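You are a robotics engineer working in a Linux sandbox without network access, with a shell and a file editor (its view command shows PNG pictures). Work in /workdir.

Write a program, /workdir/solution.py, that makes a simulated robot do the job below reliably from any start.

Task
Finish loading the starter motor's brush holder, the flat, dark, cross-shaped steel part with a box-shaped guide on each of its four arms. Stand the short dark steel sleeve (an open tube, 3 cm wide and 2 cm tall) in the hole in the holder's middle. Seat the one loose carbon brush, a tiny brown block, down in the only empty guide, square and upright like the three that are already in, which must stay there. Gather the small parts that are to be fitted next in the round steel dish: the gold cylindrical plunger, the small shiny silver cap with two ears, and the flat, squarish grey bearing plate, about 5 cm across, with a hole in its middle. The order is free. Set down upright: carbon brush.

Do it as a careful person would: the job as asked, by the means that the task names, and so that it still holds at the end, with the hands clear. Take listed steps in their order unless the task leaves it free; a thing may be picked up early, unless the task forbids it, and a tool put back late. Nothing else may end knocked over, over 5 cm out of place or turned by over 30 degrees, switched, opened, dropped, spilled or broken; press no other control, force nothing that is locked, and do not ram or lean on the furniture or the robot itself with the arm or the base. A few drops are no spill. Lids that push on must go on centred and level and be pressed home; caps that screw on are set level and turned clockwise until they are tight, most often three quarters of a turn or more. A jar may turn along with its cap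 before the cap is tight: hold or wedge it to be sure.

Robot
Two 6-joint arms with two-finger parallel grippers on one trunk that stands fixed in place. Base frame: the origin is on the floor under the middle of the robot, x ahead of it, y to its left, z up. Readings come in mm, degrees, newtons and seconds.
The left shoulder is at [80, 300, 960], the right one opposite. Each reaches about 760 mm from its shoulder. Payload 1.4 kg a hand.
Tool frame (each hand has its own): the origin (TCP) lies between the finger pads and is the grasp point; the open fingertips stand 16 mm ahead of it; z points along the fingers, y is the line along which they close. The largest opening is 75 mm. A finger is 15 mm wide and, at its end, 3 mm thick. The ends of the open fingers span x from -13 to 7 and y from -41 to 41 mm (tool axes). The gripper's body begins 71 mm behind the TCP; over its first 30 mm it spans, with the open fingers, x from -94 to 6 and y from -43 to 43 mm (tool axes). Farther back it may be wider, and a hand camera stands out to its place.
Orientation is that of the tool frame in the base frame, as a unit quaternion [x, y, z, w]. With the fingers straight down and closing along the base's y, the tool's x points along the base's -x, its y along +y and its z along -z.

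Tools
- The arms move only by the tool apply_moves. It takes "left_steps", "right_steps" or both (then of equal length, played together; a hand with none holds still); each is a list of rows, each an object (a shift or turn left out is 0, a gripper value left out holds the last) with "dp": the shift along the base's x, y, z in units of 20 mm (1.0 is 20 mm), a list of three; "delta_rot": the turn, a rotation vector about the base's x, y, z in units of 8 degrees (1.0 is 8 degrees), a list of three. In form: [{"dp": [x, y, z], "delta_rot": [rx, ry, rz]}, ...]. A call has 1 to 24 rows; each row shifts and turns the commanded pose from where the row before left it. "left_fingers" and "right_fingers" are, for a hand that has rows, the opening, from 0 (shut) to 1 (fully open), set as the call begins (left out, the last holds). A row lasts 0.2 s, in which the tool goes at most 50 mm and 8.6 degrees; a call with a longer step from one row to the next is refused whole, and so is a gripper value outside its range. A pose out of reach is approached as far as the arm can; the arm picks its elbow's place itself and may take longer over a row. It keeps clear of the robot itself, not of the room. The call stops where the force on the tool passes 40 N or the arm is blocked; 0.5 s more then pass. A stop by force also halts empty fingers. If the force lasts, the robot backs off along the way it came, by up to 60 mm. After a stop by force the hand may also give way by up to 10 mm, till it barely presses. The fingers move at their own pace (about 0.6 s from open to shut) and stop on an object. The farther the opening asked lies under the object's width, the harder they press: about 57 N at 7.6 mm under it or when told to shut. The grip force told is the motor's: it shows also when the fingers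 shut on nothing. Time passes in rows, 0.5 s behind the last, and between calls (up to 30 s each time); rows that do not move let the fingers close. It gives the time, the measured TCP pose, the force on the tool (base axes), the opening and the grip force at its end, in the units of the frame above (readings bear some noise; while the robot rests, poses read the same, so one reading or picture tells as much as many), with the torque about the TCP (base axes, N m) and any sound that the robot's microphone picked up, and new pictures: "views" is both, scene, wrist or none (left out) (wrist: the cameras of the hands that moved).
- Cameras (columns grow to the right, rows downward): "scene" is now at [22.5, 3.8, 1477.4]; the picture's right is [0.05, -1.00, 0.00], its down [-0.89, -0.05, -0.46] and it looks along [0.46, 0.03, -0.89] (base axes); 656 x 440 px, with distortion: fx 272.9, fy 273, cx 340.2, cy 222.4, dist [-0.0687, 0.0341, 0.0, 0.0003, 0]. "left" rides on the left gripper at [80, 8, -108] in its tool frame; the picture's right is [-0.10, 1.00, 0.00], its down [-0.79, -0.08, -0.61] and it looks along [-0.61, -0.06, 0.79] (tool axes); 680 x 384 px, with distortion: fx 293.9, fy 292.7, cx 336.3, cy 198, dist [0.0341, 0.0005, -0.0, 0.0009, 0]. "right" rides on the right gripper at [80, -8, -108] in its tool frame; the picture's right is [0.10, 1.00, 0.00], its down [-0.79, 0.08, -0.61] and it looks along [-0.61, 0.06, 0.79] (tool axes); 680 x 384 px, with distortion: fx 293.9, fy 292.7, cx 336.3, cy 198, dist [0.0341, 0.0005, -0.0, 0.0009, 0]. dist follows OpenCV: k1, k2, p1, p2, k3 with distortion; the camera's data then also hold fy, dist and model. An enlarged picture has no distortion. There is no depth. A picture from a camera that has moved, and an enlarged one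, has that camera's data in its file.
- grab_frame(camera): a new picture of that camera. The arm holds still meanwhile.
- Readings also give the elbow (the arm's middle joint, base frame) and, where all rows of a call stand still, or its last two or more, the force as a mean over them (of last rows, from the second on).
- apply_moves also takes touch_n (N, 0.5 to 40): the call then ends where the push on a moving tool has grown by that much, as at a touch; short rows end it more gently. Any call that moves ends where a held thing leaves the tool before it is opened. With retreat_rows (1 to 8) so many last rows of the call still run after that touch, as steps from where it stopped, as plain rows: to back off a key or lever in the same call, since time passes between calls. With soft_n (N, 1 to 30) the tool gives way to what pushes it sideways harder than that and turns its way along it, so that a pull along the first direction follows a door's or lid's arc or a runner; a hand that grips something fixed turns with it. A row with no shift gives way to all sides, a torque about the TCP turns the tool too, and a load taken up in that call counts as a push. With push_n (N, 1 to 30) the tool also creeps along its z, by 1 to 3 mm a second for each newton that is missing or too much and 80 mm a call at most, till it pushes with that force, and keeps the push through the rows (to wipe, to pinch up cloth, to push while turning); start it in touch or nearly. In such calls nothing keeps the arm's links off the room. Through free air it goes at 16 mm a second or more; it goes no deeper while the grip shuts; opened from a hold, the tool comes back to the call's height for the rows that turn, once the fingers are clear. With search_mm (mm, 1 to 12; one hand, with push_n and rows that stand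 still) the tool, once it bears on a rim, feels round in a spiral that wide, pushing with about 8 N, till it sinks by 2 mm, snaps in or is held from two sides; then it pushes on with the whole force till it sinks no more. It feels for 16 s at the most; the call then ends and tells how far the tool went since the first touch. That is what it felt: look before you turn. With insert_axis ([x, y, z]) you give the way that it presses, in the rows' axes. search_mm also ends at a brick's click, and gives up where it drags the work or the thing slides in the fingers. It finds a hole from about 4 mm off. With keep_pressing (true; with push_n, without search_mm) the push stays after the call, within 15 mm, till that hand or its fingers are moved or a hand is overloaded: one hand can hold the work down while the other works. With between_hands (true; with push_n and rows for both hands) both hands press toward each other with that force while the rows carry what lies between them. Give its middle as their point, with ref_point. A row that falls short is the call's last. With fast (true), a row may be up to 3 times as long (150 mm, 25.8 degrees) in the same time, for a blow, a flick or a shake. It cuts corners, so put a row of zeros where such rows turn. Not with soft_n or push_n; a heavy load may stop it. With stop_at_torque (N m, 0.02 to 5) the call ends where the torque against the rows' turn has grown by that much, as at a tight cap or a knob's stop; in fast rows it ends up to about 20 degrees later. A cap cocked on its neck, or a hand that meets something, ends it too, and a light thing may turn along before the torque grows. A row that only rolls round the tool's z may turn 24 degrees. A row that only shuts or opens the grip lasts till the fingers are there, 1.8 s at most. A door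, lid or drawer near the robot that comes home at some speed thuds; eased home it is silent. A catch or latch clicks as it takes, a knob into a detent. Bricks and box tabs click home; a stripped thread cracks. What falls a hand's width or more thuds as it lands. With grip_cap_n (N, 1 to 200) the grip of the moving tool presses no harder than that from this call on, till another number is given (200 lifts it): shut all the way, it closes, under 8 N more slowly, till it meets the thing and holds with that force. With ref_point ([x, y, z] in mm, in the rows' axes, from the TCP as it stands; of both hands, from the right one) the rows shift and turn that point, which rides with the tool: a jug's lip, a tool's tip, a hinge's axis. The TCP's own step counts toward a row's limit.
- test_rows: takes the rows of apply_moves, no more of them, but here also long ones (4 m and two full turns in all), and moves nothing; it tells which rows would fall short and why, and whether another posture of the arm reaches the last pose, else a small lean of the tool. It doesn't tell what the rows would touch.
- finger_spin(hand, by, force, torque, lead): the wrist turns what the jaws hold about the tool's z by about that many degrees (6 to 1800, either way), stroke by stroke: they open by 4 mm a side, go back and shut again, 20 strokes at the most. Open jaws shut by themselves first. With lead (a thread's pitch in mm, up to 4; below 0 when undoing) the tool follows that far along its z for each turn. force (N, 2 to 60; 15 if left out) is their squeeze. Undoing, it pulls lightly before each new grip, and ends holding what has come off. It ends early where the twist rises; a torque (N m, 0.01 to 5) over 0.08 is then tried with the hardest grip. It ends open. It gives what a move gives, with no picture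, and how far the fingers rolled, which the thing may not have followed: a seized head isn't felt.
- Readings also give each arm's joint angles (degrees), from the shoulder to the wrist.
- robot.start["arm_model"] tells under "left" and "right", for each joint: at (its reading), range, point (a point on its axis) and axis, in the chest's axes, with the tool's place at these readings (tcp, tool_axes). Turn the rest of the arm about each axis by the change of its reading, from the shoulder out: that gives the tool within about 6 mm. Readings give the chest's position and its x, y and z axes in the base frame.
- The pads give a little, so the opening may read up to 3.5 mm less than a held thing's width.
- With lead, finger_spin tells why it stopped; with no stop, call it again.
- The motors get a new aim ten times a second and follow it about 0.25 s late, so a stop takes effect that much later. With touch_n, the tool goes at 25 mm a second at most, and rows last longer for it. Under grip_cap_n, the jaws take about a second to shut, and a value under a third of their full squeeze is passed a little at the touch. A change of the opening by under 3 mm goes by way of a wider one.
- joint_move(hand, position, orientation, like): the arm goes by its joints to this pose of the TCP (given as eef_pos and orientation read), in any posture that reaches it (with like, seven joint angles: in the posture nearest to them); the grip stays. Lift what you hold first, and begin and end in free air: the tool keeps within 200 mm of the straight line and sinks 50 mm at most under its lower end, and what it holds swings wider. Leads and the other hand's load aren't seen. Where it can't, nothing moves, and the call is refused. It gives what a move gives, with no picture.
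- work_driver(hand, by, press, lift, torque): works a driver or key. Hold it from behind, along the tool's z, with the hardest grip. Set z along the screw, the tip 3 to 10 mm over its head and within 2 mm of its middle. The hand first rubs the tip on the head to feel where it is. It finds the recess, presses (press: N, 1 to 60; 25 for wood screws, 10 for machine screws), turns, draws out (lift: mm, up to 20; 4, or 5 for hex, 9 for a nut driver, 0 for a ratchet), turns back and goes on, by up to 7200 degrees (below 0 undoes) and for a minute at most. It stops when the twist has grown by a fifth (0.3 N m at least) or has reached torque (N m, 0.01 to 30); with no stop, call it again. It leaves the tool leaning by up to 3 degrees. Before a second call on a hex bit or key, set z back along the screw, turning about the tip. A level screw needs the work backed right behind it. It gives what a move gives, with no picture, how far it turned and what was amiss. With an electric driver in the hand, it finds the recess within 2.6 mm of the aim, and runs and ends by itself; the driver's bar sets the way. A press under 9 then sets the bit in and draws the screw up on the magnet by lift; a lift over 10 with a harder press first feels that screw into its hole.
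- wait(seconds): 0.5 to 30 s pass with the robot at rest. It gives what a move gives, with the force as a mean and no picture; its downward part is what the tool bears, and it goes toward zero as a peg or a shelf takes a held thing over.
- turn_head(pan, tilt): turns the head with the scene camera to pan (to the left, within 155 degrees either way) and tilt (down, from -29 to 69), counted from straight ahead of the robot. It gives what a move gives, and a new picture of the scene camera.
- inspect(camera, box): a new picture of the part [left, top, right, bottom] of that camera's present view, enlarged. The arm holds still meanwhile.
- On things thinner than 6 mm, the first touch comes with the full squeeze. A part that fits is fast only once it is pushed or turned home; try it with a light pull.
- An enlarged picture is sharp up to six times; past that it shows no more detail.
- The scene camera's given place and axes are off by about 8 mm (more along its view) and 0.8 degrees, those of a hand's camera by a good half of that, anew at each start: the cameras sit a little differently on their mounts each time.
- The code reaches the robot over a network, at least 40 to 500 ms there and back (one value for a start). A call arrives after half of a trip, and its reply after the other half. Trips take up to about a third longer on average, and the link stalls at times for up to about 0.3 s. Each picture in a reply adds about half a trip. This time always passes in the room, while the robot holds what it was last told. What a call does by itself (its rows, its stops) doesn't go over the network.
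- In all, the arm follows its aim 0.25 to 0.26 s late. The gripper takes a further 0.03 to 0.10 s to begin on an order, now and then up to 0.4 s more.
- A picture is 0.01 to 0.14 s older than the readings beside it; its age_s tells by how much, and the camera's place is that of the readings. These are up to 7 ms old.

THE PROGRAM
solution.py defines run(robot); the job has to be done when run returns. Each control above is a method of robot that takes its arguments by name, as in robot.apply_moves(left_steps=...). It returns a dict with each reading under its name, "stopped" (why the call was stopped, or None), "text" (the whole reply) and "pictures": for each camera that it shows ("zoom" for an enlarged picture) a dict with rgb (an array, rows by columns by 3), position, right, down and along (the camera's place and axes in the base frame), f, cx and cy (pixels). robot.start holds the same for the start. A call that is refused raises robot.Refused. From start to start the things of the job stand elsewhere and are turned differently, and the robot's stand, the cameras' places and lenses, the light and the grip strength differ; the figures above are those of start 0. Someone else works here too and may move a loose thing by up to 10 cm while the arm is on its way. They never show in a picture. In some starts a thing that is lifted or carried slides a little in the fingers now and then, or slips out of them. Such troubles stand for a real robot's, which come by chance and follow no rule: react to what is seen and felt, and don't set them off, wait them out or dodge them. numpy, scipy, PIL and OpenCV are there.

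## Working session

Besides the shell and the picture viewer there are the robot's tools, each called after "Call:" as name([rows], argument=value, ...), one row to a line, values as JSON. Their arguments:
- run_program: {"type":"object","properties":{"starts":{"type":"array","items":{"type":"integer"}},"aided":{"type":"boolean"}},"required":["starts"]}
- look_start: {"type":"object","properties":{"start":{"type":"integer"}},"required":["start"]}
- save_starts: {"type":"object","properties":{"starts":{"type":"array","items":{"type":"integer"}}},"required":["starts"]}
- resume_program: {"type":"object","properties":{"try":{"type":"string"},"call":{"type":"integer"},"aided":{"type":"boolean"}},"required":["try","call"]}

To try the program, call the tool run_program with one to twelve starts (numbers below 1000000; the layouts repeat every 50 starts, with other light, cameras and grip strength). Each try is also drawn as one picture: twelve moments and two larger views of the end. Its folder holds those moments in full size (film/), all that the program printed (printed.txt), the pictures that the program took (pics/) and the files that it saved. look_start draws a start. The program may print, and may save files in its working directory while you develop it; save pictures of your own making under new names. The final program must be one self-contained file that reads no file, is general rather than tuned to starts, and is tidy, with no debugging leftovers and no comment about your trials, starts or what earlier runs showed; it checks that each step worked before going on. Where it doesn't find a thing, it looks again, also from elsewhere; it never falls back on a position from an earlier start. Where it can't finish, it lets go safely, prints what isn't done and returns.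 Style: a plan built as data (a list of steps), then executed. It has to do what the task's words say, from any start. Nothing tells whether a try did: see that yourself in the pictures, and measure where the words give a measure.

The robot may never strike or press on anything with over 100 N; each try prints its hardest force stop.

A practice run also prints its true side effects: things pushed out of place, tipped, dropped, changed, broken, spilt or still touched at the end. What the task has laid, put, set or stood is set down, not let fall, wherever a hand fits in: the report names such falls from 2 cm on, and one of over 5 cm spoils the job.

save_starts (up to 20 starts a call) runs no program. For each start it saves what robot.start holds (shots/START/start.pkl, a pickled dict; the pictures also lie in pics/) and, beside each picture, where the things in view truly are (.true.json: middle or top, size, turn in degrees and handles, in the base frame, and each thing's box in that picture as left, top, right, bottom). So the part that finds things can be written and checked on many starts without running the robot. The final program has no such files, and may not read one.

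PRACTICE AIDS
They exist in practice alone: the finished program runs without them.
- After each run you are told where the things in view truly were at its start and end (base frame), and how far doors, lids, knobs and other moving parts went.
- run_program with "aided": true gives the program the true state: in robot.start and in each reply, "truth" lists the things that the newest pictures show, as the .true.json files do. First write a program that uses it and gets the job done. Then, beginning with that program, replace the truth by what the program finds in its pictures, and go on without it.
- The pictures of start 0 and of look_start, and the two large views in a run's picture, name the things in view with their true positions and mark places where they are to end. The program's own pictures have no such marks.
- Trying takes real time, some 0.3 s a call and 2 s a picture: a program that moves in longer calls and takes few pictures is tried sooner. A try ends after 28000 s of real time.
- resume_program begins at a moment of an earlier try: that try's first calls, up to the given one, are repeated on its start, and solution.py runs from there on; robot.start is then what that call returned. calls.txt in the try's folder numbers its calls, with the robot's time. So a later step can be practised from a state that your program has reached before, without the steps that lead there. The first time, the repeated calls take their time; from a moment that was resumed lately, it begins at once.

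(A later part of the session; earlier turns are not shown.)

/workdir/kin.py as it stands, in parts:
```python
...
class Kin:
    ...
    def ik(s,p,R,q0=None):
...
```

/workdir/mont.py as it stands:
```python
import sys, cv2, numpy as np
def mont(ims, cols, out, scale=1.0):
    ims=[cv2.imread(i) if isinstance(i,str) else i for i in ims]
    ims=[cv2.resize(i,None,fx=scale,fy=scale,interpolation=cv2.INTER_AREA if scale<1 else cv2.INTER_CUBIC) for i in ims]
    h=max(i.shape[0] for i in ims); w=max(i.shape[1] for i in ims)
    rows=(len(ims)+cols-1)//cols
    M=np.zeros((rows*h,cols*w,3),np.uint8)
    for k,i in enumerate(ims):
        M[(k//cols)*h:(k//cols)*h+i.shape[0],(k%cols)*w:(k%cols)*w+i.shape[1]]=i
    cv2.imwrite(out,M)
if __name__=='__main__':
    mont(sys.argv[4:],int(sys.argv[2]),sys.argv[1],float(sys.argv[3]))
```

```bash
cd /workdir && cat src/40_fit.py src/42_search.py src/45_map.py dev.py
```

```text
# ---------------------------------------------------------------- fitting models to pictures

EDGE_SLOPE = 0.035      # change of log brightness per pixel at which an edge counts half


def edge_offsets(view, points, tangents, bright, reach):
    """For each edge point, the picture's best edge within reach mm across it.

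    Gives which points are in view, their normals, the offsets (pixels) and the edges' quality (0 to 1)."""
    uv = view.project(points)
    along = view.project(points + 0.05 * tangents) - uv
    scale = view.scale(points.mean(0))
    keep = view.inside(uv) & (np.linalg.norm(along, axis=1) > 0.012 * scale)
    if not keep.any():
        return keep, np.zeros((0, 2)), np.zeros(0), np.zeros(0)
    uv, along = uv[keep], unit(along[keep])
    normal = along @ np.array([[0, 1.0], [-1, 0]])
    sign = np.sign(np.sum((view.project(points[keep] + 0.05 * bright[keep]) - uv) * normal, 1).round(4))

    width = max(reach * scale, 1.5)
    steps = np.arange(-np.ceil(2 * width) - 1, np.ceil(2 * width) + 2) / 2
    line = uv[:, None] + steps[:, None] * normal[:, None]
    spread = np.linspace(-1, 1, 5) * np.clip(0.5 * scale, 1, 5)
    du, dv = [np.mean([sample(g, line + s * along[:, None]) for s in spread], 0) for g in view.slopes(0.8)]
    across = du * normal[:, None, :1] + dv * normal[:, None, 1:]
    lengthwise = du * along[:, None, :1] + dv * along[:, None, 1:]
    power, stray = (across ** 2).mean(2), (lengthwise ** 2).mean(2)
    quality = power / (power + 6 * stray + EDGE_SLOPE ** 2)
    quality *= np.where(sign[:, None] * across.mean(2) < 0, 0.2, 1)
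    peak = (power[:, 1:-1] >= power[:, :-2]) & (power[:, 1:-1] > power[:, 2:])
    merit = quality[:, 1:-1] * peak
    best = (merit * power[:, 1:-1] ** 0.1 * np.exp(-(steps[1:-1] / width) ** 2)).argmax(1)
    rows = np.arange(len(uv))
    a, b, c = (np.sqrt(power[rows, best + k]) for k in range(3))
    between = np.clip(0.5 * (a - c) / np.minimum(a - 2 * b + c, -1e-9), -0.5, 0.5)
    return keep, normal, steps[best + 1] + between / 2, merit[rows, best]


def pixel_rates(view, points, normal, pivot):
    """How far each point moves along its normal per mm and degree of a nudge about the pivot."""
    local = apply(inv(view.T), points)
    n = normal * np.diag(view.K)[:2]
    push = np.c_[n, -np.sum(n * local[:, :2], 1) / local[:, 2]] / local[:, 2:] @ view.T[:3, :3].T
    return np.c_[push, np.radians(np.cross(points - pivot, push))]


@dataclass
class Fit:
    T: np.ndarray
    score: float        # share of the visible edges that the picture bears out
    shown: float        # length of the visible edges, mm

    @property
    def p(self):
        return self.T[:3, 3]

    @property
    def yaw(self):
        return heading(self.T[:3, 0])


def fit_shape(view, shape, T, slack, reaches, others=(), prior=None, axes=np.eye(3)):
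    """Moves the shape from T onto the picture's edges, looking as far as each of reaches (mm) in turn.

    slack tells how far (mm, degrees) it is likely to lie from the prior, along and about the axes."""
    prior = T if prior is None else prior
    frame = np.kron(np.eye(2), axes)
    stiffness = frame @ np.diag(np.asarray(slack, float) ** -2) @ frame.T
    score = shown = 0.0
    for reach in reaches:
        points, tangents, bright = shape.seen(T, view.eye, others)
        if len(points) < 8:
            return Fit(T, 0.0, 0.0)
        keep, normal, offset, quality = edge_offsets(view, points, tangents, bright, reach)
        if keep.sum() < 8:
            return Fit(T, 0.0, 0.0)
        scale = view.scale(T[:3, 3])
        rates = pixel_rates(view, points[keep], normal, T[:3, 3])
        width = max(0.4 * reach * scale, 0.7)
        step, pull = np.zeros(6), stiffness @ gap(prior, T)
        for _ in range(4):
            weight = quality / (1 + ((offset - rates @ step) / width) ** 2) ** 2 / (3 * width) ** 2
            step = np.linalg.solve(rates.T * weight @ rates + stiffness, rates.T * weight @ offset + pull)
        T = nudged(T, step)
        tolerance = max(0.25 * scale, 0.9)
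        score = float(np.mean(quality * np.exp(-0.5 * ((offset - rates @ step) / tolerance) ** 2)))
        shown = keep.sum() * shape.spacing
    return Fit(T, score, shown)


def edge_field(view, corner, shape, z, mm):
    """The picture's sharp edges seen from above, as vectors of twice their angle, mm per pixel."""
    middle = [*(np.asarray(corner) + np.asarray(shape) * mm / 2), z]
    fine = int(np.clip(round(view.scale(middle) * mm), 1, 6))
    start, size = np.asarray(corner) - mm * (fine - 1) / (2 * fine), np.asarray(shape) * fine
    top = cv2.GaussianBlur(view.top_view(view.log, start, size, z, mm / fine), (0, 0), 0.7)
    top -= cv2.GaussianBlur(top, (0, 0), 2.5)
    known = cv2.erode(view.top_view(np.ones(view.size[::-1], np.uint8), start, size, z, mm / fine), np.ones((13, 13)))
    dy, dx = (cv2.Scharr(top, cv2.CV_32F, *d) / 32 for d in ((1, 0), (0, 1)))
    power = (dx * dx + dy * dy).mean(2)
    field = np.dstack([(dx * dx - dy * dy).mean(2), 2 * (dx * dy).mean(2)]) * (known / (power + EDGE_SLOPE ** 2))[..., None]
    return cv2.GaussianBlur(cv2.resize(field, tuple(shape[::-1]), interpolation=cv2.INTER_AREA) * fine, (0, 0), 1.0)


def stencil(view, shape, T, z, mm, half, others):
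    """What edge_field would show of the shape at T, and the area that it covers."""
    points, tangents, _ = shape.seen(T, view.eye, others)
    flat, ahead = (view.on_plane(view.project(p), z)[:, :2] for p in (points, points + 0.1 * tangents))
    middle = view.on_plane(view.project([*T[:2, 3], z]), z)[:2]
    cells = np.clip(np.round((flat - middle) / mm).astype(int) + half, 0, 2 * half)
    d = (ahead - flat) * 10
    length = np.linalg.norm(d, axis=1)[:, None] + 1e-6
    field, area = np.zeros((2 * half + 1,) * 2 + (2,), np.float32), np.zeros((2 * half + 1,) * 2, np.float32)
    np.add.at(field, tuple(cells.T), np.c_[d[:, 1] ** 2 - d[:, 0] ** 2, -2 * d[:, 0] * d[:, 1]] / length)
    field = cv2.GaussianBlur(field, (0, 0), 1.0)
    size = np.linalg.norm(field, axis=2, keepdims=True)
    field /= np.sqrt(size + 0.3 * size.max() + 1e-6)
    if len(cells):
        cv2.fillConvexPoly(area, cv2.convexHull(cells[:, ::-1].astype(np.int32)), 1.0)
    return field / (np.linalg.norm(field) + 1e-6), cv2.dilate(area, np.ones((7, 7)))


def sweep(view, shape, rests, centre, reach, mm, others=()):
    """Tries the shape in each of its resting poses everywhere within reach of centre; the best places first."""
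    middle = apply(rests[0], shape.points).mean(0)
    z, span = BENCH_Z + middle[2], round(reach / mm)
    slant = apart(view.eye, centre) / max(view.eye[2] - z, 40.0)
    half = int(max(np.max(np.hypot(p[:, 0], p[:, 1]) + slant * np.abs(p[:, 2] - middle[2]) * 1.2)
                   for p in (apply(rest, shape.points) for rest in rests)) / mm) + 5
    corner = np.asarray(centre[:2], float) - (span + half) * mm
    field = edge_field(view, corner, (2 * (span + half) + 1,) * 2, z, mm)
    energy = (field ** 2).sum(2)
    if energy.max() < 0.02:
        return []
    found = []
    for rest in rests:
        T = on_bench(*centre[:2]) @ rest
        pattern, area = stencil(view, shape, T, z, mm, half, others)
        around = np.maximum(cv2.matchTemplate(energy, area, cv2.TM_CCORR), 0) + 0.01 * area.sum()
        match = cv2.matchTemplate(field, pattern, cv2.TM_CCORR) / np.sqrt(around + 1e-6)
        _, best, _, (j, i) = cv2.minMaxLoc(match)
        found.append((best, shifted(T, ((i - span) * mm, (j - span) * mm, 0))))
    return sorted(found, key=lambda item: -item[0])


# ---------------------------------------------------------------- the bench's own pattern as a map

class BenchMap:
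    """A top view of the bench's mottling, by which a hand camera finds its true pose."""
    CORNER, SHAPE, PATCH = np.array([200, -620]), (580, 1240), 16

    def __init__(self, views):
        total, self.cover = np.zeros(self.SHAPE + (2,), np.float32), np.zeros(self.SHAPE, np.float32)
        for view in views:
            pattern, known = self.pattern(view, np.ones(view.size[::-1], np.uint8))
            total += pattern
            self.cover += known
        self.image = total / np.maximum(self.cover, 1)[..., None]

    def pattern(self, view, mask):
        """Local contrast in brightness and hue, seen from above, and where it is known."""
        known = cv2.erode(view.top_view(mask, self.CORNER, self.SHAPE), np.ones((3, 3))).astype(np.float32)
        top = view.top_view(cv2.GaussianBlur(view.log, (0, 0), 0.7), self.CORNER, self.SHAPE)
        top = np.dstack([top.mean(2), 2 * (top[..., 0] - top[..., 2])]) * known[..., None]
        fine, wide = (cv2.GaussianBlur(top, (0, 0), s) / (cv2.GaussianBlur(known, (0, 0), s)[..., None] + 1e-4)
                      for s in (1.5, 6))
        return np.tanh((fine - wide) / 0.06) * known[..., None], known

    def matches(self, view, mask, reach):
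        """Bench points, and the pixels at which the view shows them."""
        pattern, known = self.pattern(view, mask)
        half, edge = self.PATCH, self.PATCH + reach
        whole = cv2.erode(known * np.minimum(self.cover, 1), np.ones((2 * half + 1,) * 2))
        spots = np.argwhere(whole[edge:-edge:10, edge:-edge:10] > 0) * 10 + edge
        to_picture = view.plane_map(self.CORNER, BENCH_Z, 1.0)
        points, pixels = [], []
        for i, j in spots[np.linspace(0, len(spots) - 1, min(len(spots), 300)).astype(int)]:
            match = cv2.matchTemplate(self.image[i - edge:i + edge + 1, j - edge:j + edge + 1],
                                      pattern[i - half:i + half + 1, j - half:j + half + 1], cv2.TM_CCORR_NORMED)
            _, best, _, (b, a) = cv2.minMaxLoc(match)
            if best > 0.4 and 0 < a < 2 * reach and 0 < b < 2 * reach:
                fine = [0.5 * (lo - hi) / min(lo - 2 * best + hi, -1e-6)
                        for lo, hi in (match[a - 1:a + 2:2, b], match[a, b - 1:b + 2:2])]
                points.append([*(self.CORNER + (i + a - reach, j + b - reach) + fine), BENCH_Z])
                u = to_picture @ (j, i, 1)
                pixels.append(u[:2] / u[2])
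        return np.array(points), np.array(pixels)

    def locate(self, view, mask, reach):
        """Corrects view.T, which may be off by reach mm on the bench. False if the pattern isn't found."""
        guess = view.T
        for reach, tolerance in ((reach, 3.0), (6, 1.2), (3, 0.8)):
            points, pixels = self.matches(view, mask, reach)
            good = cv2.findHomography(pixels, points[:, :2], cv2.RANSAC, tolerance)[1] if len(points) >= 15 else None
            if good is None or good.sum() < 15:
                view.T = guess
                return False
            good, start = good.ravel() > 0, inv(view.T)
            _, r, t = cv2.solvePnP(points[good], pixels[good], view.K, None, cv2.Rodrigues(start[:3, :3])[0],
                                   start[:3, 3:].copy(), useExtrinsicGuess=True)
            view.T = inv(pose(t.ravel(), cv2.Rodrigues(r)[0]))
        self.last = points[good], pixels[good]
        return True

import glob,pickle,os
for _f in sorted(glob.glob('/workdir/src/*.py')): exec(compile(open(_f).read(),_f,'exec'))
from mont import mont
np.set_printoptions(precision=2,suppress=True,linewidth=200,floatmode='fixed',sign=' ')
def draw(view,items,z=2,crop=None,gain=1.4):
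    im=cv2.resize(cv2.convertScaleAbs(view.rgb[...,::-1],alpha=gain),None,fx=z,fy=z,interpolation=cv2.INTER_CUBIC);allp=[]
    for it,col in zip(items,[(0,255,0),(0,255,255),(255,255,0),(255,0,255),(0,0,255),(255,128,0)]*3):
        P=it[0].seen(it[1],view.eye,it[2] if len(it)>2 else ())[0]
        if not len(P):continue
        uv=(view.project(P)+.5)*z-.5;allp.append(uv)
        for u,v in uv:
            if abs(u)<1e4 and abs(v)<1e4: cv2.circle(im,(int(u*16),int(v*16)),12,col,-1,cv2.LINE_AA,4)
    if crop:
        c=np.vstack(allp);c=(c.min(0)+c.max(0))/2
        im=cv2.getRectSubPix(im,crop,(float(c[0]),float(c[1])))
    return im
```

```bash
cd /workdir && cat shp.py base.py kin.py mont.py
```

```text
def rounded(corners, radii):
    """A convex outline with its corners rounded, as straight pieces and arcs."""
    out=[]
    for k,(c,r) in enumerate(zip(corners,radii)):
        c=np.asarray(c,float);a,b=unit(np.subtract(corners[k-1],c)),unit(np.subtract(corners[(k+1)%len(corners)],c))
        half=np.arccos(a@b)/2;m=c+unit(a+b)*r/np.sin(half)
        s,e=c+a*r/np.tan(half)-m,c+b*r/np.tan(half)-m
        out+=[m+r*unit(s*(1-t)+e*t) for t in np.linspace(0,1,5)]
    return np.array(out)
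def holder(x0=15.70,x1=35.44,x2=37.00,w0=7.02,w1=8.57,h=13.00,fl=3.52,ro=32.97,rb=16.61,rv=25.59,rr=2.14,hr=4.42,zo=2.49,sp=1.20):
    s=Shape(sp)
    for k in range(4):
        T=pose(R=rot((0,0,90*k)));A=lambda *p:apply(T,p);V=lambda *v:T[:3,:3]@v
        s.block((x1,-w1,0),(x2,w1,h),T)
        s.line(A(x2,-w1,h),A(x2,w1,h),V(-1,0,0));s.line(A(x1,-w0,h),A(x1,w0,h),V(1,0,0));s.line(A(x2,-w1,fl),A(x2,w1,fl))
        for g in(-1,1):
            s.block((x0,g*w0,0),(x2,g*w1,h),T)
            s.line(A(x0,g*w1,h),A(x2,g*w1,h),V(0,-g,0));s.line(A(x0,g*w0,h),A(x1,g*w0,h),V(0,g,0))
            s.line(A(x2,g*w1,fl),A(x2,g*w1,h));s.line(A(x0,g*w1,fl),A(x0,g*w1,h));s.line(A(x0,g*w1,fl),A(x2,g*w1,fl))
        s.ring(rr,(rv*.7071,rv*.7071,hr),-1,T=T)
        s.ring(rb,(0,0,fl),span=(32,58),T=T)
        s.ring(ro,(0,0,zo),span=(17,73),T=T)
    return s
def brush(a=5.42,b=5.49,h=7.15,sp=0.60):
    s=Shape(sp);s.box((-a,-b,0),(a,b,h));return s
def sleeve(r=15.00,ri=12.08,h=17.24,z0=0.00,sp=1.20):
    s=Shape(sp);s.drum(r,0,r,h);s.ring(r,(0,0,z0));s.ring(r,(0,0,h));s.ring(ri,(0,0,h),1);return s
def cap(e=17.32,rh=1.76,re=4.43,rm=12.88,t=1.38,r0=10.82,r1=10.76,z1=11.50,r2=9.28,h=13.00,sp=1.00):
    s=Shape(sp);s.drum(r0,t,r1,z1);s.ring(r0,(0,0,t));s.ring(r1,(0,0,z1),-1);s.drum(r1,z1,r2,h);s.ring(r2,(0,0,h))
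    a=np.degrees(np.arccos((rm-re)/e));n=np.array([np.cos(np.radians(a)),np.sin(np.radians(a))])
    for k in(0,180):
        T=pose(R=rot((0,0,k)));s.ring(rh,(e,0,t),1,T=T);s.ring(re,(e,0,t),span=(-a,a),T=T);s.ring(rm,(0,0,t),span=(a,180-a),T=T)
        for g in(-1,1):s.line(apply(T,(rm*n[0],g*rm*n[1],t)),apply(T,(e+re*n[0],g*re*n[1],t)))
    return s
def plate(a=24.20,b=21.23,t=2.85,rc=5.77,c1=13.31,c2=14.11,bx=1.49,by=2.48,r0=15.70,r1=13.35,z1=5.48,r2=8.87,r3=7.10,z3=4.10,r4=6.16,h1x=-19.12,h1y=13.38,h2x=-17.39,h2y=-14.37,h3x=15.37,h3y=-15.38,rh=1.58,t0=-24.23,t1=-22.41,ta=-4.14,tb=14.96,h=9.00,sp=1.30):
    s=Shape(sp);o=rounded([(-a,-b),(a,-b),(a,c2),(c1,b),(-a,b)],[rc,rc,rc,rc,rc]);s.path(np.c_[o,0*o[:,0]+t],True)
    s.drum(r0,t,r1,z1,pose((bx,by,0)));s.limbs=[];s.ring(r0,(bx,by,t));s.ring(r1,(bx,by,z1));s.ring(r2,(bx,by,z1));s.ring(r4,(bx,by,z3),1)
    s.solids=[]
    for p in((h1x,h1y),(h2x,h2y),(h3x,h3y)):s.ring(rh,(*p,t),1)
    s.box((t0,ta,t),(t1,tb,h));return s
def plunger(x0=38.5,x1=3.12,x2=-2.73,x3=-11.72,x4=-16.39,x5=-32.5,rg=9.0,rc=9.6,rn=4.8,rd=7.5,w=4.08,t=0.91,sp=1.30):
    s=Shape(sp);T=pose((0,0,9.3),rot((0,90,0)))
    for r,a,b in((rg,x1,x0),(rc,x2,x1),(rn,x3,x2),(rd,x4,x3)):
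        s.drum(r,a,r,b,T);s.ring(r,(0,0,a),T=T);s.ring(r,(0,0,b),T=T)
    s.box((x5,-w,9.3-t),(x4,w,9.3+t));return s
def dish(r=72.17,h=42.00,rf=52.30,zf=11.50,sp=4.00):
    s=Shape(sp);s.ring(r,(0,0,h));s.ring(rf,(0,0,zf));return s
FN={'brush holder':(holder,90,1.2),'worn carbon brush':(brush,180,.5),'keeper sleeve':(sleeve,0,.8),'shaft cap':(cap,180,.8),'bearing plate':(plate,360,1.),'solenoid plunger':(plunger,360,1.2),'steel parts dish':(dish,0,2.)}
import numpy as np, pickle
from scipy.spatial.transform import Rotation as Rot
LOG=[]
DOWN=np.diag([-1,1,-1.])
def ori(az=0,lean=0,yaw=0):
    return Rot.from_euler('ZYZ',[az,-lean,yaw],degrees=True).as_matrix()@DOWN
def proj(c,p):
    d=np.array(p)-c['position']
    return c['cx']+c['f']*d@c['right']/(d@c['along']),c['cy']+c['f']*d@c['down']/(d@c['along'])
class B:
    def __init__(s,robot):
        s.r=robot;s.st={};s.truth={};s.cmd={};s.cam={}
        s.upd(robot.start,'start')
        for h in('left','right'): s.cmd[h]=s.pose(h)
    def pose(s,h): return np.array(s.st[h+'_eef_pos']),Rot.from_quat(s.st[h+'_orientation']).as_matrix()
    def upd(s,r,tag):
        s.st.update(r)
        for t in r.get('truth',[]) or []: s.truth[t['name']]=t
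        for k,c in (r.get('pictures') or {}).items(): s.cam[k]=c
        r=dict(r); r['cmd']=dict(s.cmd)
        LOG.append((tag,r));return r
    def path(s,h,poses,tag='move',step=40,**kw):
        rows=[];p0,R0=s.cmd[h]
        for p,R in poses:
            p=np.array(p,float);d=p-p0; rv=np.degrees(Rot.from_matrix(R@R0.T).as_rotvec())
            n=int(max(1,np.ceil(np.linalg.norm(d)/step),np.ceil(np.linalg.norm(rv)/8)))
            rows+=[{'dp':list(d/n/20),'delta_rot':list(rv/n/8)}]*n
            p0,R0=p,R
        s.cmd[h]=(p0,R0)
        if 'fingers' in kw: kw[h+'_fingers']=kw.pop('fingers')
        kw.setdefault('views','none')
        for i in range(0,len(rows),24):
            r=s.upd(s.r.apply_moves(**{h+'_steps':rows[i:i+24]},**kw),tag)
        return r
    def goto(s,h,p,R,**kw): return s.path(h,[(p,R)],**kw)
    def err(s,h):
        p,R=s.pose(h);pc,Rc=s.cmd[h]
        return np.round(p-pc,1),np.round(np.degrees(Rot.from_matrix(R@Rc.T).as_rotvec()),2)
    def zoom(s,cam,uv,z,tag='zoom'):
        W,H=(656,440) if cam=='scene' else (680,384)
        w,h=W/z/2,H/z/2;u=np.clip(uv[0],w,W-w);v=np.clip(uv[1],h,H-h)
        return s.upd(s.r.inspect(camera=cam,box=[int(round(x)) for x in(u-w,v-h,u+w,v+h)]),tag)
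    def save(s): pickle.dump(LOG,open('log.pkl','wb'))
import numpy as np, pickle
from scipy.spatial.transform import Rotation as Rot
J=[0,1,3,4,5,6]
class Kin:
    def __init__(s,m,chest=(0,0,960)):
        s.at=np.array(m['at'])[J]; s.rng=np.array(m['range'])[J]
        s.pt=np.array(m['point'])[J]+chest; ax=np.array(m['axis'])[J]; s.ax=ax/np.linalg.norm(ax,axis=1)[:,None]
        s.tcp=np.array(m['tcp'])+chest; s.R=Rot.from_matrix(np.array(m['tool_axes']).T).as_matrix()
    def fk(s,q,jac=False):
        R=np.eye(3);t=np.zeros(3);A=[];P=[]
        for i in range(6):
            A.append(R@s.ax[i]);P.append(R@s.pt[i]+t)
            Ri=Rot.from_rotvec(s.ax[i]*np.radians(q[i]-s.at[i])).as_matrix()
            t=t+R@(s.pt[i]-Ri@s.pt[i]);R=R@Ri
        p=R@s.tcp+t;Rt=R@s.R
        if jac:
            A=np.array(A);P=np.array(P)
            return p,Rt,np.vstack([np.cross(A,p-P).T*np.pi/180,A.T])
        return p,Rt
    def ik(s,p,R,q0=None):
        q=np.array(s.at if q0 is None else q0,float)
        for it in range(60):
            pp,RR,Jm=s.fk(q,True)
            e=np.r_[p-pp,np.degrees(Rot.from_matrix(R@RR.T).as_rotvec())]
            if np.abs(e).max()<1e-4:break
            d=np.linalg.solve(Jm.T@Jm+1e-4*np.eye(6),Jm.T@e)
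            q+=d*min(1,15/np.abs(d).max())
        return q,np.abs(e).max()
import sys, cv2, numpy as np
def mont(ims, cols, out, scale=1.0):
    ims=[cv2.imread(i) if isinstance(i,str) else i for i in ims]
    ims=[cv2.resize(i,None,fx=scale,fy=scale,interpolation=cv2.INTER_AREA if scale<1 else cv2.INTER_CUBIC) for i in ims]
    h=max(i.shape[0] for i in ims); w=max(i.shape[1] for i in ims)
    rows=(len(ims)+cols-1)//cols
    M=np.zeros((rows*h,cols*w,3),np.uint8)
    for k,i in enumerate(ims):
        M[(k//cols)*h:(k//cols)*h+i.shape[0],(k%cols)*w:(k%cols)*w+i.shape[1]]=i
    cv2.imwrite(out,M)
if __name__=='__main__':
    mont(sys.argv[4:],int(sys.argv[2]),sys.argv[1],float(sys.argv[3]))
```

```bash
cd /workdir && cat e4.py mkds.py cal.py t6.py && ls runs/* && ls shots/3 shots/3/pics && cat shots/3/pics/*scene*.true.json | head -c 2500
```

```text
def run(robot):
    b=B(robot);h='right';k=Kin(robot.start['arm_model'][h])
    b.goto('left',[250,480,1000],DOWN)
    b.goto('right',[250,-480,1000],DOWN)
    b.upd(robot.turn_head(pan=0,tilt=55),'head')
    c=b.cam['scene']
    for x,ys in((390,(-375,-125,125,375)),(590,(-400,-133,133,400))):
        for y in ys: b.zoom('scene',proj(c,[x,y,800]),4.5 if x<400 else 5,'zs')
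    def camc(h):
        r=b.upd(robot.grab_frame(camera=h),'frame');return r['pictures'][h]
    def view(h,name,az,lean,yaw,up,z,back=0):
        p=np.array(b.truth[name]['centre']);R=ori(az,lean,yaw)
        b.goto(h,p+[0,0,up]-R[:,0]*back,R)
        c=camc(h);b.zoom(h,proj(c,p),z,tag=f'{name}')
    b.goto(h,[400,-20,900],ori(0,0,0),fingers=0)
    b.goto('left',[380,130,960],ori(-70,40,0))
    c=camc('left');b.zoom('left',proj(c,b.pose(h)[0]),3,'side')
    b.goto(h,[400,-20,900],ori(0,0,0),fingers=1)
    b.goto(h,[400,-20,900],ori(0,0,70),fingers=.16)
    c=camc('left');b.zoom('left',proj(c,b.pose(h)[0]),3,'side')
    b.goto('left',[250,480,1000],DOWN)
    for h,s in(('right',-1),('left',1)):
        b.goto(h,[400,250*s,900],ori(0,10,0))
        for w in (0,.3,1):
            b.path(h,[b.cmd[h]]*4,fingers=w);c=camc(h);p,R=b.pose(h)
            if w<1:b.zoom(h,proj(c,p+R[:,2]*8),5,'fw')
            else:b.zoom(h,proj(c,p+R[:,2]*8),2.8,'fw')
    h='right'
    n='brush holder'
    view(h,n,0,25,0,40,2.5,10);view(h,n,20,25,40,50,2.5,10);view(h,n,20,20,-70,50,2.5,10)
    b.goto(h,[420,-200,900],ori(0,15,0))
    n='worn carbon brush'
    view(h,n,0,25,0,35,6);view(h,n,0,35,50,35,6);view(h,n,0,25,-70,35,6)
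    b.goto(h,[420,-200,900],ori(0,15,0))
    n='keeper sleeve'
    view(h,n,30,20,0,50,4);view(h,n,30,40,0,50,4)
    b.goto(h,[420,-100,900],ori(0,15,0))
    n='shaft cap'
    view(h,n,20,35,0,50,4);view(h,n,20,35,-60,50,4)
    b.goto(h,[420,-100,900],ori(0,15,0))
    b.goto('right',[250,-480,1000],DOWN);h='left'
    b.goto(h,[380,300,920],ori(0,15,0))
    n='bearing plate'
    view(h,n,0,15,0,60,3,15);view(h,n,0,30,80,45,3,15);view(h,n,0,30,-80,45,3,15)
    b.goto(h,[400,200,920],ori(0,15,0))
    n='solenoid plunger'
    view(h,n,-30,20,0,60,2.5,15);view(h,n,-30,30,80,60,2.5,15)
    b.goto(h,[400,200,920],ori(0,15,0))
    view(h,'steel parts dish',-20,35,0,100,1.2,40)
    b.save()
from dev import *
DS=[]
for d in ['006_start0','007_start5','007_start18','007_start28']:
    L=pickle.load(open(f'runs/{d}/log.pkl','rb'))
    Lm=L if d[:3]!='006' else pickle.load(open('runs/003_start0/log.pkl','rb'))
    M=BenchMap([View(r['pictures']['zoom']) for t,r in Lm if t=='zs'])
    st={};truth={}
    for n,(tag,r) in enumerate(L):
        st.update(r)
        for t in r.get('truth') or []:truth[t['name']]=t
        if tag=='frame':
            h=list(r['pictures'])[0]
            if h=='scene':continue
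            v=View(r['pictures'][h]);mask=np.zeros(v.size[::-1],np.uint8);mask[5:175,8:-8]=1
            t=time.time();ok=M.locate(v,mask,30);E=v.T@inv(v.told)
            tool=pose(st[h+'_eef_pos'],Rotation.from_quat(st[h+'_orientation']).as_matrix())
            print(d,n,h[0],ok,len(M.last[0]) if ok else 0,gap(E@tool,tool),round(time.time()-t,1)) if d[-2:]=='18' or not ok else 0
        elif 'zoom' in (r.get('pictures') or {}) and tag not in('zs','fs'):
            DS.append(dict(run=d,tag=tag,pic=r['pictures']['zoom'],E=E,ok=ok,hand=h,tool=tool,truth=truth.get(tag),width=st[h+'_gripper_width'],q=st[h+'_joint angles'],st={k:v for k,v in st.items() if k!='pictures'}))
pickle.dump(DS,open('ds.pkl','wb'))
from dev import *
import sys,inspect,json
exec(open('shp.py').read())
DS=pickle.load(open('ds.pkl','rb'))
name=sys.argv[1];fn,per,mm=FN[name];fixed=sys.argv[2].split(',')
P={k:float(v.default) for k,v in inspect.signature(fn).parameters.items()};free=[k for k in P if k not in fixed+['sp']]
V=[]
for d in DS:
    if d['tag']!=name or not d['ok']:continue
    v=View(d['pic']);v.T=d['E']@v.told;t=d['truth'];s=fn(**P)
    y0=t['yaw']-(31 if 'cap' in name else 0)
    c=sweep(v,s,[pose(R=rot((0,0,y0+a))) for a in(-6,-3,0,3,6)],t['centre'],24,mm)
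    if not c:continue
    fs=[fit_shape(v,s,T,(5,5,2,1.5,1.5,5),[1.5*mm,1.5*mm,mm,mm,.6*mm,.4*mm]) for _,T in c[:3]];f=max(fs,key=lambda f:f.score)
    V.append([v,f.T,d,c[0][0],f.score])
for it,reach in enumerate([1.5,1.5,1.2,1,1,.8,.6,.6,.5,.4,.4,.4]):
    reach*=max(mm,.7);s=fn(**P);ds=[]
    for k in free:
        for e in(1e-3,-1e-3):
            s2=fn(**{**P,k:P[k]+e})
            if len(s2.points)==len(s.points):break
        ds.append((s2,e))
    Hs=np.eye(len(free))*.3;g=np.zeros(len(free))
    for o in V:
        v,T=o[:2];d=o[2]
        pr=on_bench(*T[:2,3],heading(T[:3,0]))
        f=fit_shape(v,s,T,(5,5,2.5,1,1,5),[reach],prior=pr);o[1]=T=f.T;o[4]=f.score
        eye=apply(inv(T),v.eye);p,t,b=s.outline(eye);vis=~s.hides(p,eye)
        W=apply(T,p[vis]);keep,n,off,q=edge_offsets(v,W,t[vis]@T[:3,:3].T,b[vis]@T[:3,:3].T,reach)
        A=pixel_rates(v,W[keep],n,T[:3,3]);sc=v.scale(T[:3,3])
        Bm=[]
        for s2,e in ds:
            p2=s2.outline(eye)[0]
            Bm.append(np.sum(((p2-p)/e)[vis][keep]@T[:3,:3].T*A[:,:3],1) if len(p2)==len(p) else 0*off)
        Bm=np.array(Bm).T;w=q/(1+(off/(.4*reach*sc))**2)**2/(.5*sc)**2
        AA=A.T*w@A+np.diag(np.array([5,5,2.5,1,1,5.])**-2);BA=Bm.T*w@A
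        Hs+=Bm.T*w@Bm-BA@np.linalg.solve(AA,BA.T);g+=Bm.T*w@off-BA@np.linalg.solve(AA,A.T*w@off+np.array([5,5,2.5,1,1,5.])**-2*gap(pr,T))
    for k,x in zip(free,np.linalg.solve(Hs,g)):P[k]+=x
print(', '.join(f'{k}={P[k]:.2f}' for k in P));print('scores',np.array([o[4] for o in V]),'z',np.array([o[1][2,3]-800 for o in V]))
for v,T,d,c,sc in V*('-v' in sys.argv): print(d['run'][4:],f'ncc {c:.2f} score {sc:.2f}',T[:3,3]-[*d['truth']['centre'][:2],800],rotvec(T[:3,:3]@rot((0,0,-d['truth']['yaw']))))
s=fn(**P);idx=np.linspace(0,len(V)-1,3).astype(int)
mont([draw(V[i][0],[(s,V[i][1])],2,(660,660) if 'brush'!=name[-5:] else (460,460)) for i in idx],3,f'v/c_{name.split()[-1]}.png')
from dev import *
exec(open('shp.py').read())
ims=[]
for d in ['003_start0','007_start5','007_start18','007_start28']:
    L=pickle.load(open(f'runs/{d}/log.pkl','rb'));V=[View(r['pictures']['zoom']) for t,r in L if t=='zs'];tr={}
    for t,r in L[::-1]:
        for x in r.get('truth') or []:tr[x['name']]=x
    F={}
    for n,(fn,per,mm) in FN.items():
        t=tr[n];s=fn();v=min(V,key=lambda v:np.abs((v.project(t['centre'])-np.array(v.size)/2)/v.size).max())
        y0=t['yaw']-(31 if 'cap' in n else 0);mm=max(mm,.7)
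        c=sweep(v,s,[pose(R=rot((0,0,y0+a))) for a in(-3,0,3)],t['centre'],26,mm)
        f=fit_shape(v,s,c[0][1],(5,5,.01,.01,.01,5),[2,1.5,1,1,.7]);F[n]=(v,f,s)
        if 'holder' in n:
            g=fit_shape(v,s,f.T,(20,20,15,1,1,5),[1.5,1,1,1,.7,.7,.7,.7]);H=g.T;print(d,'holder',g.score,gap(g.T,f.T))
        if d[-2:]=='18':ims.append(draw(v,[(s,f.T)],1 if 'dish' in n else 2,(330,330)))
    E=on_bench(*tr['brush holder']['centre'][:2],-90)@inv(H)
    for n,(v,f,s) in F.items():
        v.T=E@v.told;T=E@f.T;T=on_bench(*v.on_plane(v.project(T[:3,3]),800)[:2],heading(T[:3,0]))
        g=fit_shape(v,s,T,(5,5,.01,.01,.01,5),[1,1,.7]);print('   ',n.split()[-1],f'{f.score:.2f} {g.score:.2f}','raw',f.p[:2]-tr[n]['centre'][:2],'cal',g.p[:2]-tr[n]['centre'][:2])
mont(ims,4,'v/m1.png')
runs/003_start0:
calls.txt
film
film.png
log.pkl
pics
printed.txt
solution.py

runs/004_start0:
calls.txt
film
film.png
log.pkl
pics
printed.txt
solution.py

runs/005_start2:
calls.txt
film
film.png
log.pkl
pics
printed.txt
solution.py

runs/006_start0:
calls.txt
film
film.png
log.pkl
pics
printed.txt
solution.py

runs/006_start7:
calls.txt
film
film.png
log.pkl
pics
printed.txt
solution.py

runs/007_start18:
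calls.txt
film
film.png
log.pkl
pics
printed.txt
solution.py

runs/007_start28:
calls.txt
film
film.png
log.pkl
pics
printed.txt
solution.py

runs/007_start5:
calls.txt
film
film.png
log.pkl
pics
printed.txt
solution.py
shots/3:
pics
start.pkl

shots/3/pics:
000_left.json
000_left.png
000_left.true.json
000_right.json
000_right.png
000_right.true.json
000_scene.json
000_scene.png
000_scene.true.json
{"time_s": 0.0, "things": [{"name": "keeper sleeve", "centre": [433.0, -94.0, 809.0], "size": [30.0, 30.0, 18.0], "yaw": 46.0, "tilt": 0, "foot_top_z": [800.0, 818.0], "box": [329, 272, 340, 284]}, {"name": "bore of the brush holder", "top": [520.0, -150.0, 800.0], "size": [33.0, 33.0], "yaw": -90.0}, {"name": "worn carbon brush", "centre": [457.0, -279.0, 807.0], "size": [11.0, 12.0, 14.0], "yaw": 31.0, "tilt": 0, "foot_top_z": [800.0, 814.0]}, {"name": "right brush guide", "top": [520.0, -176.0, 803.0], "size": [20.0, 14.0], "yaw": -90.0}, {"name": "solenoid plunger", "centre": [374.0, 137.0, 809.0], "size": [72.0, 19.0, 19.0], "yaw": 106.0, "tilt": 0, "foot_top_z": [800.0, 819.0], "box": [234, 308, 264, 326]}, {"name": "dish", "top": [570.0, 50.0, 814.0], "size": [94.0, 94.0], "yaw": -90.0}, {"name": "shaft cap", "centre": [636.0, -119.0, 807.0], "size": [39.0, 27.0, 13.0], "yaw": 14.0, "tilt": 0, "foot_top_z": [800.0, 813.0], "box": [325, 219, 333, 229]}, {"name": "bearing plate", "centre": [499.0, 214.0, 804.0], "size": [50.0, 43.0, 9.0], "yaw": 50.0, "tilt": 0, "foot_top_z": [800.0, 809.0], "box": [211, 272, 232, 290]}, {"name": "steel parts dish", "centre": [570.0, 50.0, 821.0], "size": [150.0, 146.0, 42.0], "yaw": -90.0, "tilt": 0, "foot_top_z": [800.0, 842.0], "box": [248, 222, 301, 266]}, {"name": "carbon brush", "centre": [495.0, -150.0, 810.0], "size": [14.0, 12.0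, 14.0], "yaw": -90.0, "tilt": 0, "foot_top_z": [803.0, 817.0]}, {"name": "carbon brush", "centre": [520.0, -125.0, 810.0], "size": [14.0, 12.0, 14.0], "yaw": -90.0, "tilt": 0, "foot_top_z": [803.0, 817.0]}, {"name": "brush holder", "centre": [520.0, -150.0, 806.0], "size": [74.0, 74.0, 13.0], "yaw": -90.0, "tilt": 0, "foot_top_z": [800.0, 813.0], "box": [334, 238, 355, 261]}, {"name": "carbon brush", "centre": [546.0, -150.0, 810.0], "size": [14.0, 12.0, 14.0], "yaw": -90.0, "tilt": 0, "foot_top_z": [803.0, 817.0]}, {"name": "tester switch", "centre": [718.0, 482.0, 824.0], "handles": [[707.0, 482.0, 828.0]], "moves": "turns", "axis": [0.0, -1.0, 0.0], "pivot": [726.0, 482.0, 822.0], "now": -17.9, "shut_open": [-18.0, 18.0]}, {"name": "spotted rag", "centre": [804.0, 140.0, 807.0], "corners": [[902.0, 52.0, 801.0], [911.0, 228.0, 801.0], [702.0, 250.0, 801.0], [703.0, 43.0, 801.0]], "top_z": 828.0, "own_corners": [[702.0, 250.0, 801.0], [703.0, 43.0, 801.0], [902.0, 52.0, 801.0], [911.0, 228.0, 801.0]], "lies_open": 0.74, "box": [212, 178, 276, 228]}]}
```

View /workdir/start0/pics/000_scene.png

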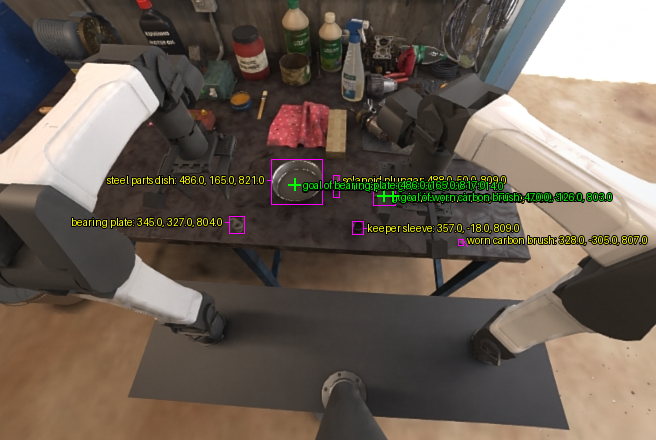

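```bash
cd /workdir && cat > t7.py <<'E'
from dev import *
DS=pickle.load(open('ds.pkl','rb'))
from collections import Counter
print(Counter((d['run'],d['tag']) for d in DS))
sel=[d for d in DS if d['run']=='007_start5' and d['tag'] in('brush holder','worn carbon brush','fw')]
ims=[cv2.convertScaleAbs(d['pic']['rgb'][...,::-1],alpha=1.4) for d in sel]
print([i.shape for i in ims])
mont(ims[:3]+ims[6:],3,'v/m1.png',.9)
E
python3 t7.py
```

```text
Counter({('006_start0', 'brush holder'): 6, ('007_start5', 'fw'): 6, ('007_start18', 'fw'): 6, ('007_start28', 'fw'): 6, ('006_start0', 'fw'): 5, ('006_start0', 'worn carbon brush'): 4, ('006_start0', 'bearing plate'): 4, ('006_start0', 'shaft cap'): 3, ('007_start5', 'brush holder'): 3, ('007_start5', 'worn carbon brush'): 3, ('007_start5', 'bearing plate'): 3, ('007_start18', 'brush holder'): 3, ('007_start18', 'worn carbon brush'): 3, ('007_start18', 'bearing plate'): 3, ('007_start28', 'brush holder'): 3, ('007_start28', 'worn carbon brush'): 3, ('007_start28', 'bearing plate'): 3, ('006_start0', 'solenoid plunger'): 2, ('007_start5', 'side'): 2, ('007_start5', 'keeper sleeve'): 2, ('007_start5', 'shaft cap'): 2, ('007_start5', 'solenoid plunger'): 2, ('007_start18', 'side'): 2, ('007_start18', 'keeper sleeve'): 2, ('007_start18', 'shaft cap'): 2, ('007_start18', 'solenoid plunger'): 2, ('007_start28', 'side'): 2, ('007_start28', 'keeper sleeve'): 2, ('007_start28', 'shaft cap'): 2, ('007_start28', 'solenoid plunger'): 2, ('006_start0', 'keeper sleeve'): 1, ('006_start0', 'steel parts dish'): 1, ('007_start5', 'steel parts dish'): 1, ('007_start18', 'steel parts dish'): 1, ('007_start28', 'steel parts dish'): 1})
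[(385, 680, 3), (385, 680, 3), (385, 680, 3), (385, 680, 3), (385, 680, 3), (385, 680, 3), (385, 680, 3), (385, 680, 3), (385, 680, 3), (385, 680, 3), (385, 680, 3), (385, 680, 3)]
```

View /workdir/v/m1.png

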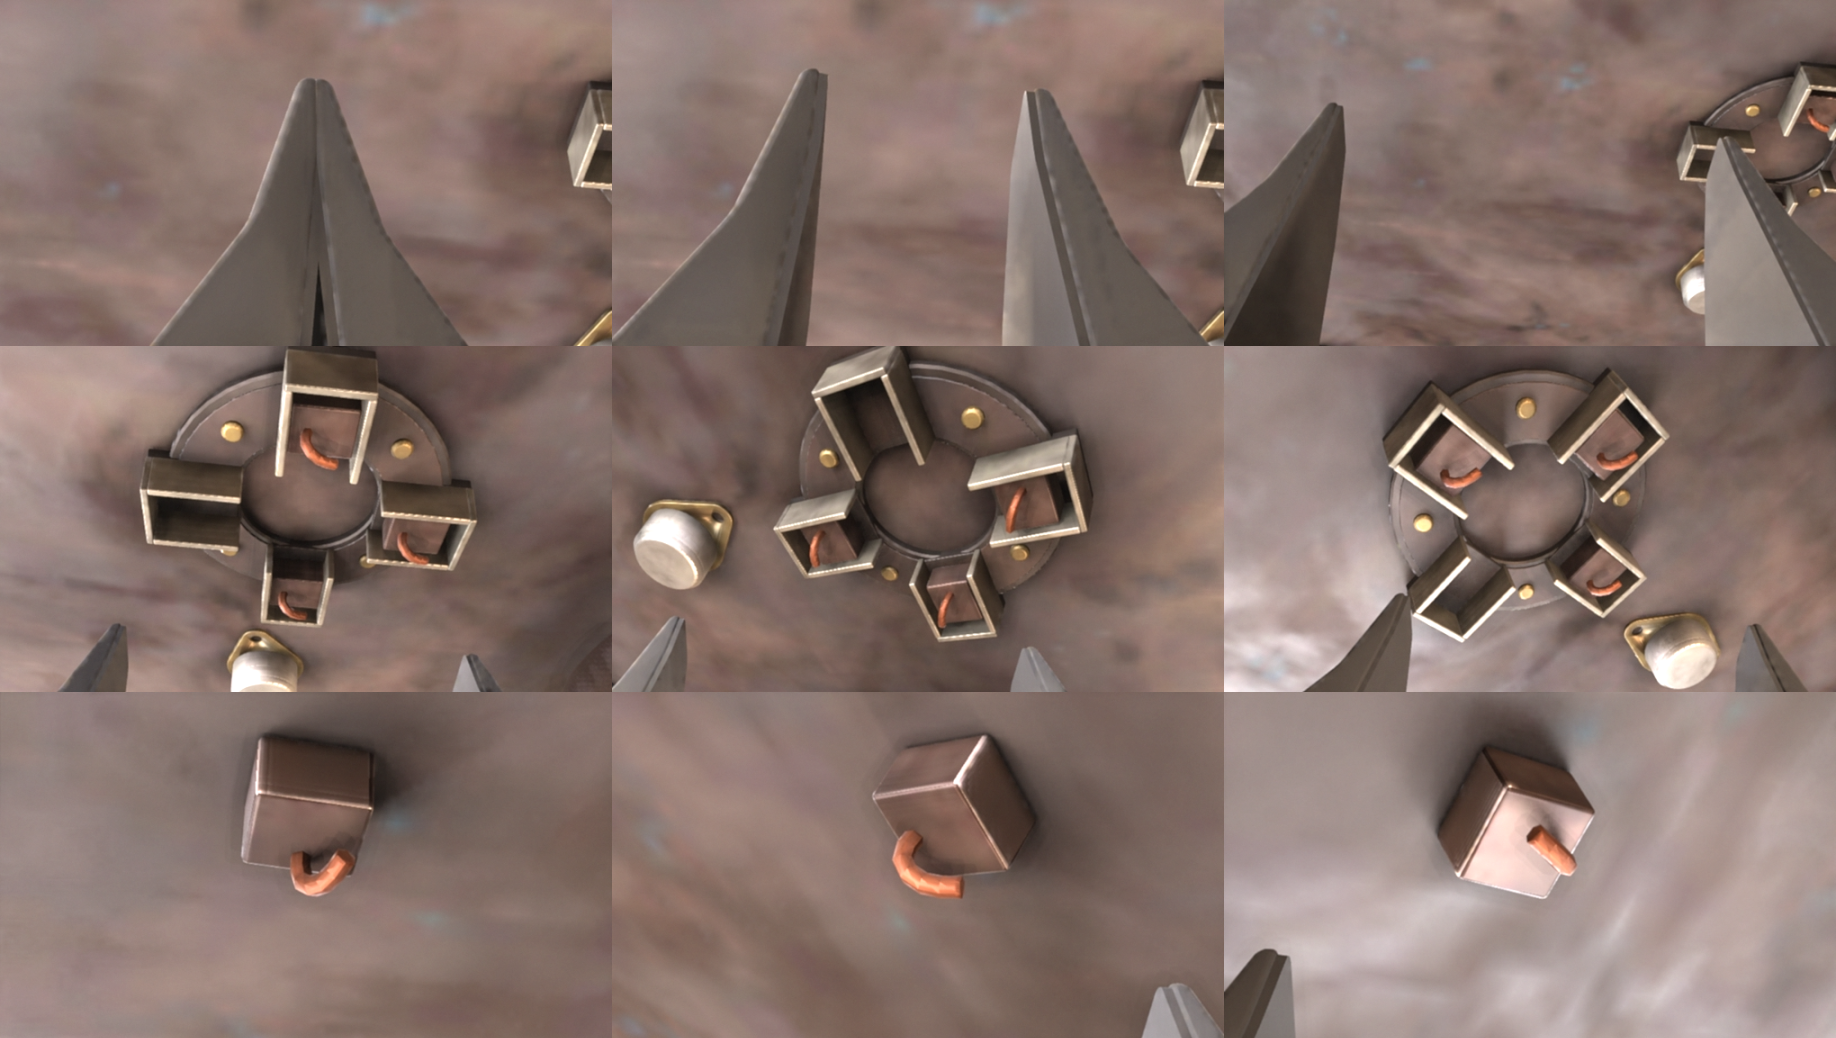

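```bash
cd /workdir && cat > t8.py <<'E'
from dev import *
from kin import Kin
S=pickle.load(open('shots/0/start.pkl','rb'))
m=S['arm_model']['right']
for k in m: print(k,np.array(m[k]).tolist())
def tool(closing_az,lean,side=0):
    # closing axis (tool y) heading closing_az ; lean>0 = fingers point away from camera side
    return rot((0,0,closing_az-90))@rot((side,0,0))@rot((0,-lean,0))@np.diag([-1,1,-1.])
for h in('right','left'):
  k=Kin(S['arm_model'][h])
  for g in[(470,-76),(520,-76),(570,-76),(570,-126),(570,-176),(520,-176)]:
    for ca in(0,180):
      row=''
      for lean in range(-50,51,10):
        R=tool(ca,lean);p=np.array([*g,817.])-R@[3,0,16]
        q,e=k.ik(p,R,[20 if h=='right' else -35,40,60,60,90,0])
        mg=np.minimum(q-k.rng[:,0],k.rng[:,1]-q)
        row+=f' {mg.min():4.0f}j{mg.argmin()+1}' if e<.1 else '   --  '
      print(h[0],g,f'{ca:3d}',row)
E
python3 t8.py
```

```text
at [39.49, 8.08, 0.0, 84.02, 87.96, 90.21, 39.39]
range [[-148.0, 173.0], [-88.0, 118.0], [0.0, 0.0], [2.0, 175.0], [-88.0, 88.0], [2.0, 178.0], [-118.0, 118.0]]
point [[60.0, -300.0, -40.9], [75.4, -287.3, 0.0], [75.4, -287.3, 0.0], [104.1, -263.7, 261.4], [294.7, -106.5, 312.3], [325.1, -81.5, 238.3], [294.7, -106.7, 203.0]]
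axis [[0.0, 0.0, 1.0], [-0.636, 0.7717, 0.0], [0.0, 0.0, 0.0], [-0.636, 0.7717, 0.0], [-0.636, 0.7717, 0.0], [-0.7717, -0.636, 0.0011], [0.0015, -0.0036, -1.0]]
slides [False, False, False, False, False, False, False]
tcp [250.9, -107.3, 72.0]
tool_axes [[-1.0, -0.0018, -0.0015], [-0.0017, 1.0, -0.0036], [0.0015, -0.0036, -1.0]]
r (470, -76)   0    16j6   15j6   13j6   11j6    8j6    5j6    1j6   -4j6  -10j6   --     --  
r (470, -76) 180    --     --     --     --      5j4   19j4   29j4   37j4   45j4   51j5   40j5
r (520, -76)   0    18j6   17j6   15j6   13j6   10j6    7j6    3j6   --     --     --     --  
r (520, -76) 180    --     --     --     --     --     --     14j4   26j4   35j4   42j4   40j5
r (570, -76)   0    19j6  -26j3   16j6  -12j3   --     --     --     --     --     --     --  
r (570, -76) 180    --     --     --     --     --     --     --     --     --     26j4   35j4
r (570, -126)   0   -25j3  -25j3  -23j3   20j4   13j4   --     --     --     --     --     --  
r (570, -126) 180    --     --     --     --     --     --     --     --     18j4   25j4   29j4
r (570, -176)   0   -17j3  -20j3   21j4   19j4   15j4    9j4   --     --     --     --     --  
r (570, -176) 180    --     --     --     --     --     --     --     12j4   17j4   20j4   21j4
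r (520, -176)   0    33j4   33j6   29j6   26j6   22j6   19j6   14j6   10j6    2j4   --     --  
r (520, -176) 180    --     --     --    -13j4   11j4   19j4   25j4   29j4   32j4   34j4   31j6
l (470, -76)   0    --     --     --     --     --     --     --     --     37j4   53j4   48j5
l (470, -76) 180   -10j6   -7j6   -7j6   -7j6   -8j6   --     --     --     --     --     --  
l (520, -76)   0    --     --     --     --     --     --     --     --     --     36j3   46j5
l (520, -76) 180    -7j6   -4j6   -4j6   -4j6   --     --     --     --     --     --     --  
l (570, -76)   0    --     --     --     --     --     --     --     --     --     --     --  
l (570, -76) 180    -4j6   -2j6   --     --     --     --     --     --     --     --     --  
l (570, -126)   0    --     --     --     --     --     --     --     --     --     --     --  
l (570, -126) 180   -10j6   --     --     --     --     --     --     --     --     --     --  
l (570, -176)   0    --     --     --     --     --     --     --     --     --     --     --  
l (570, -176) 180    --     --     --     --     --     --     --     --     --     --     --  
l (520, -176)   0    --     --     --     --     --     --     --     --     --     --     --  
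l (520, -176) 180   -18j6  -14j6   --     --     --     --     --     --     --     --     --  
```

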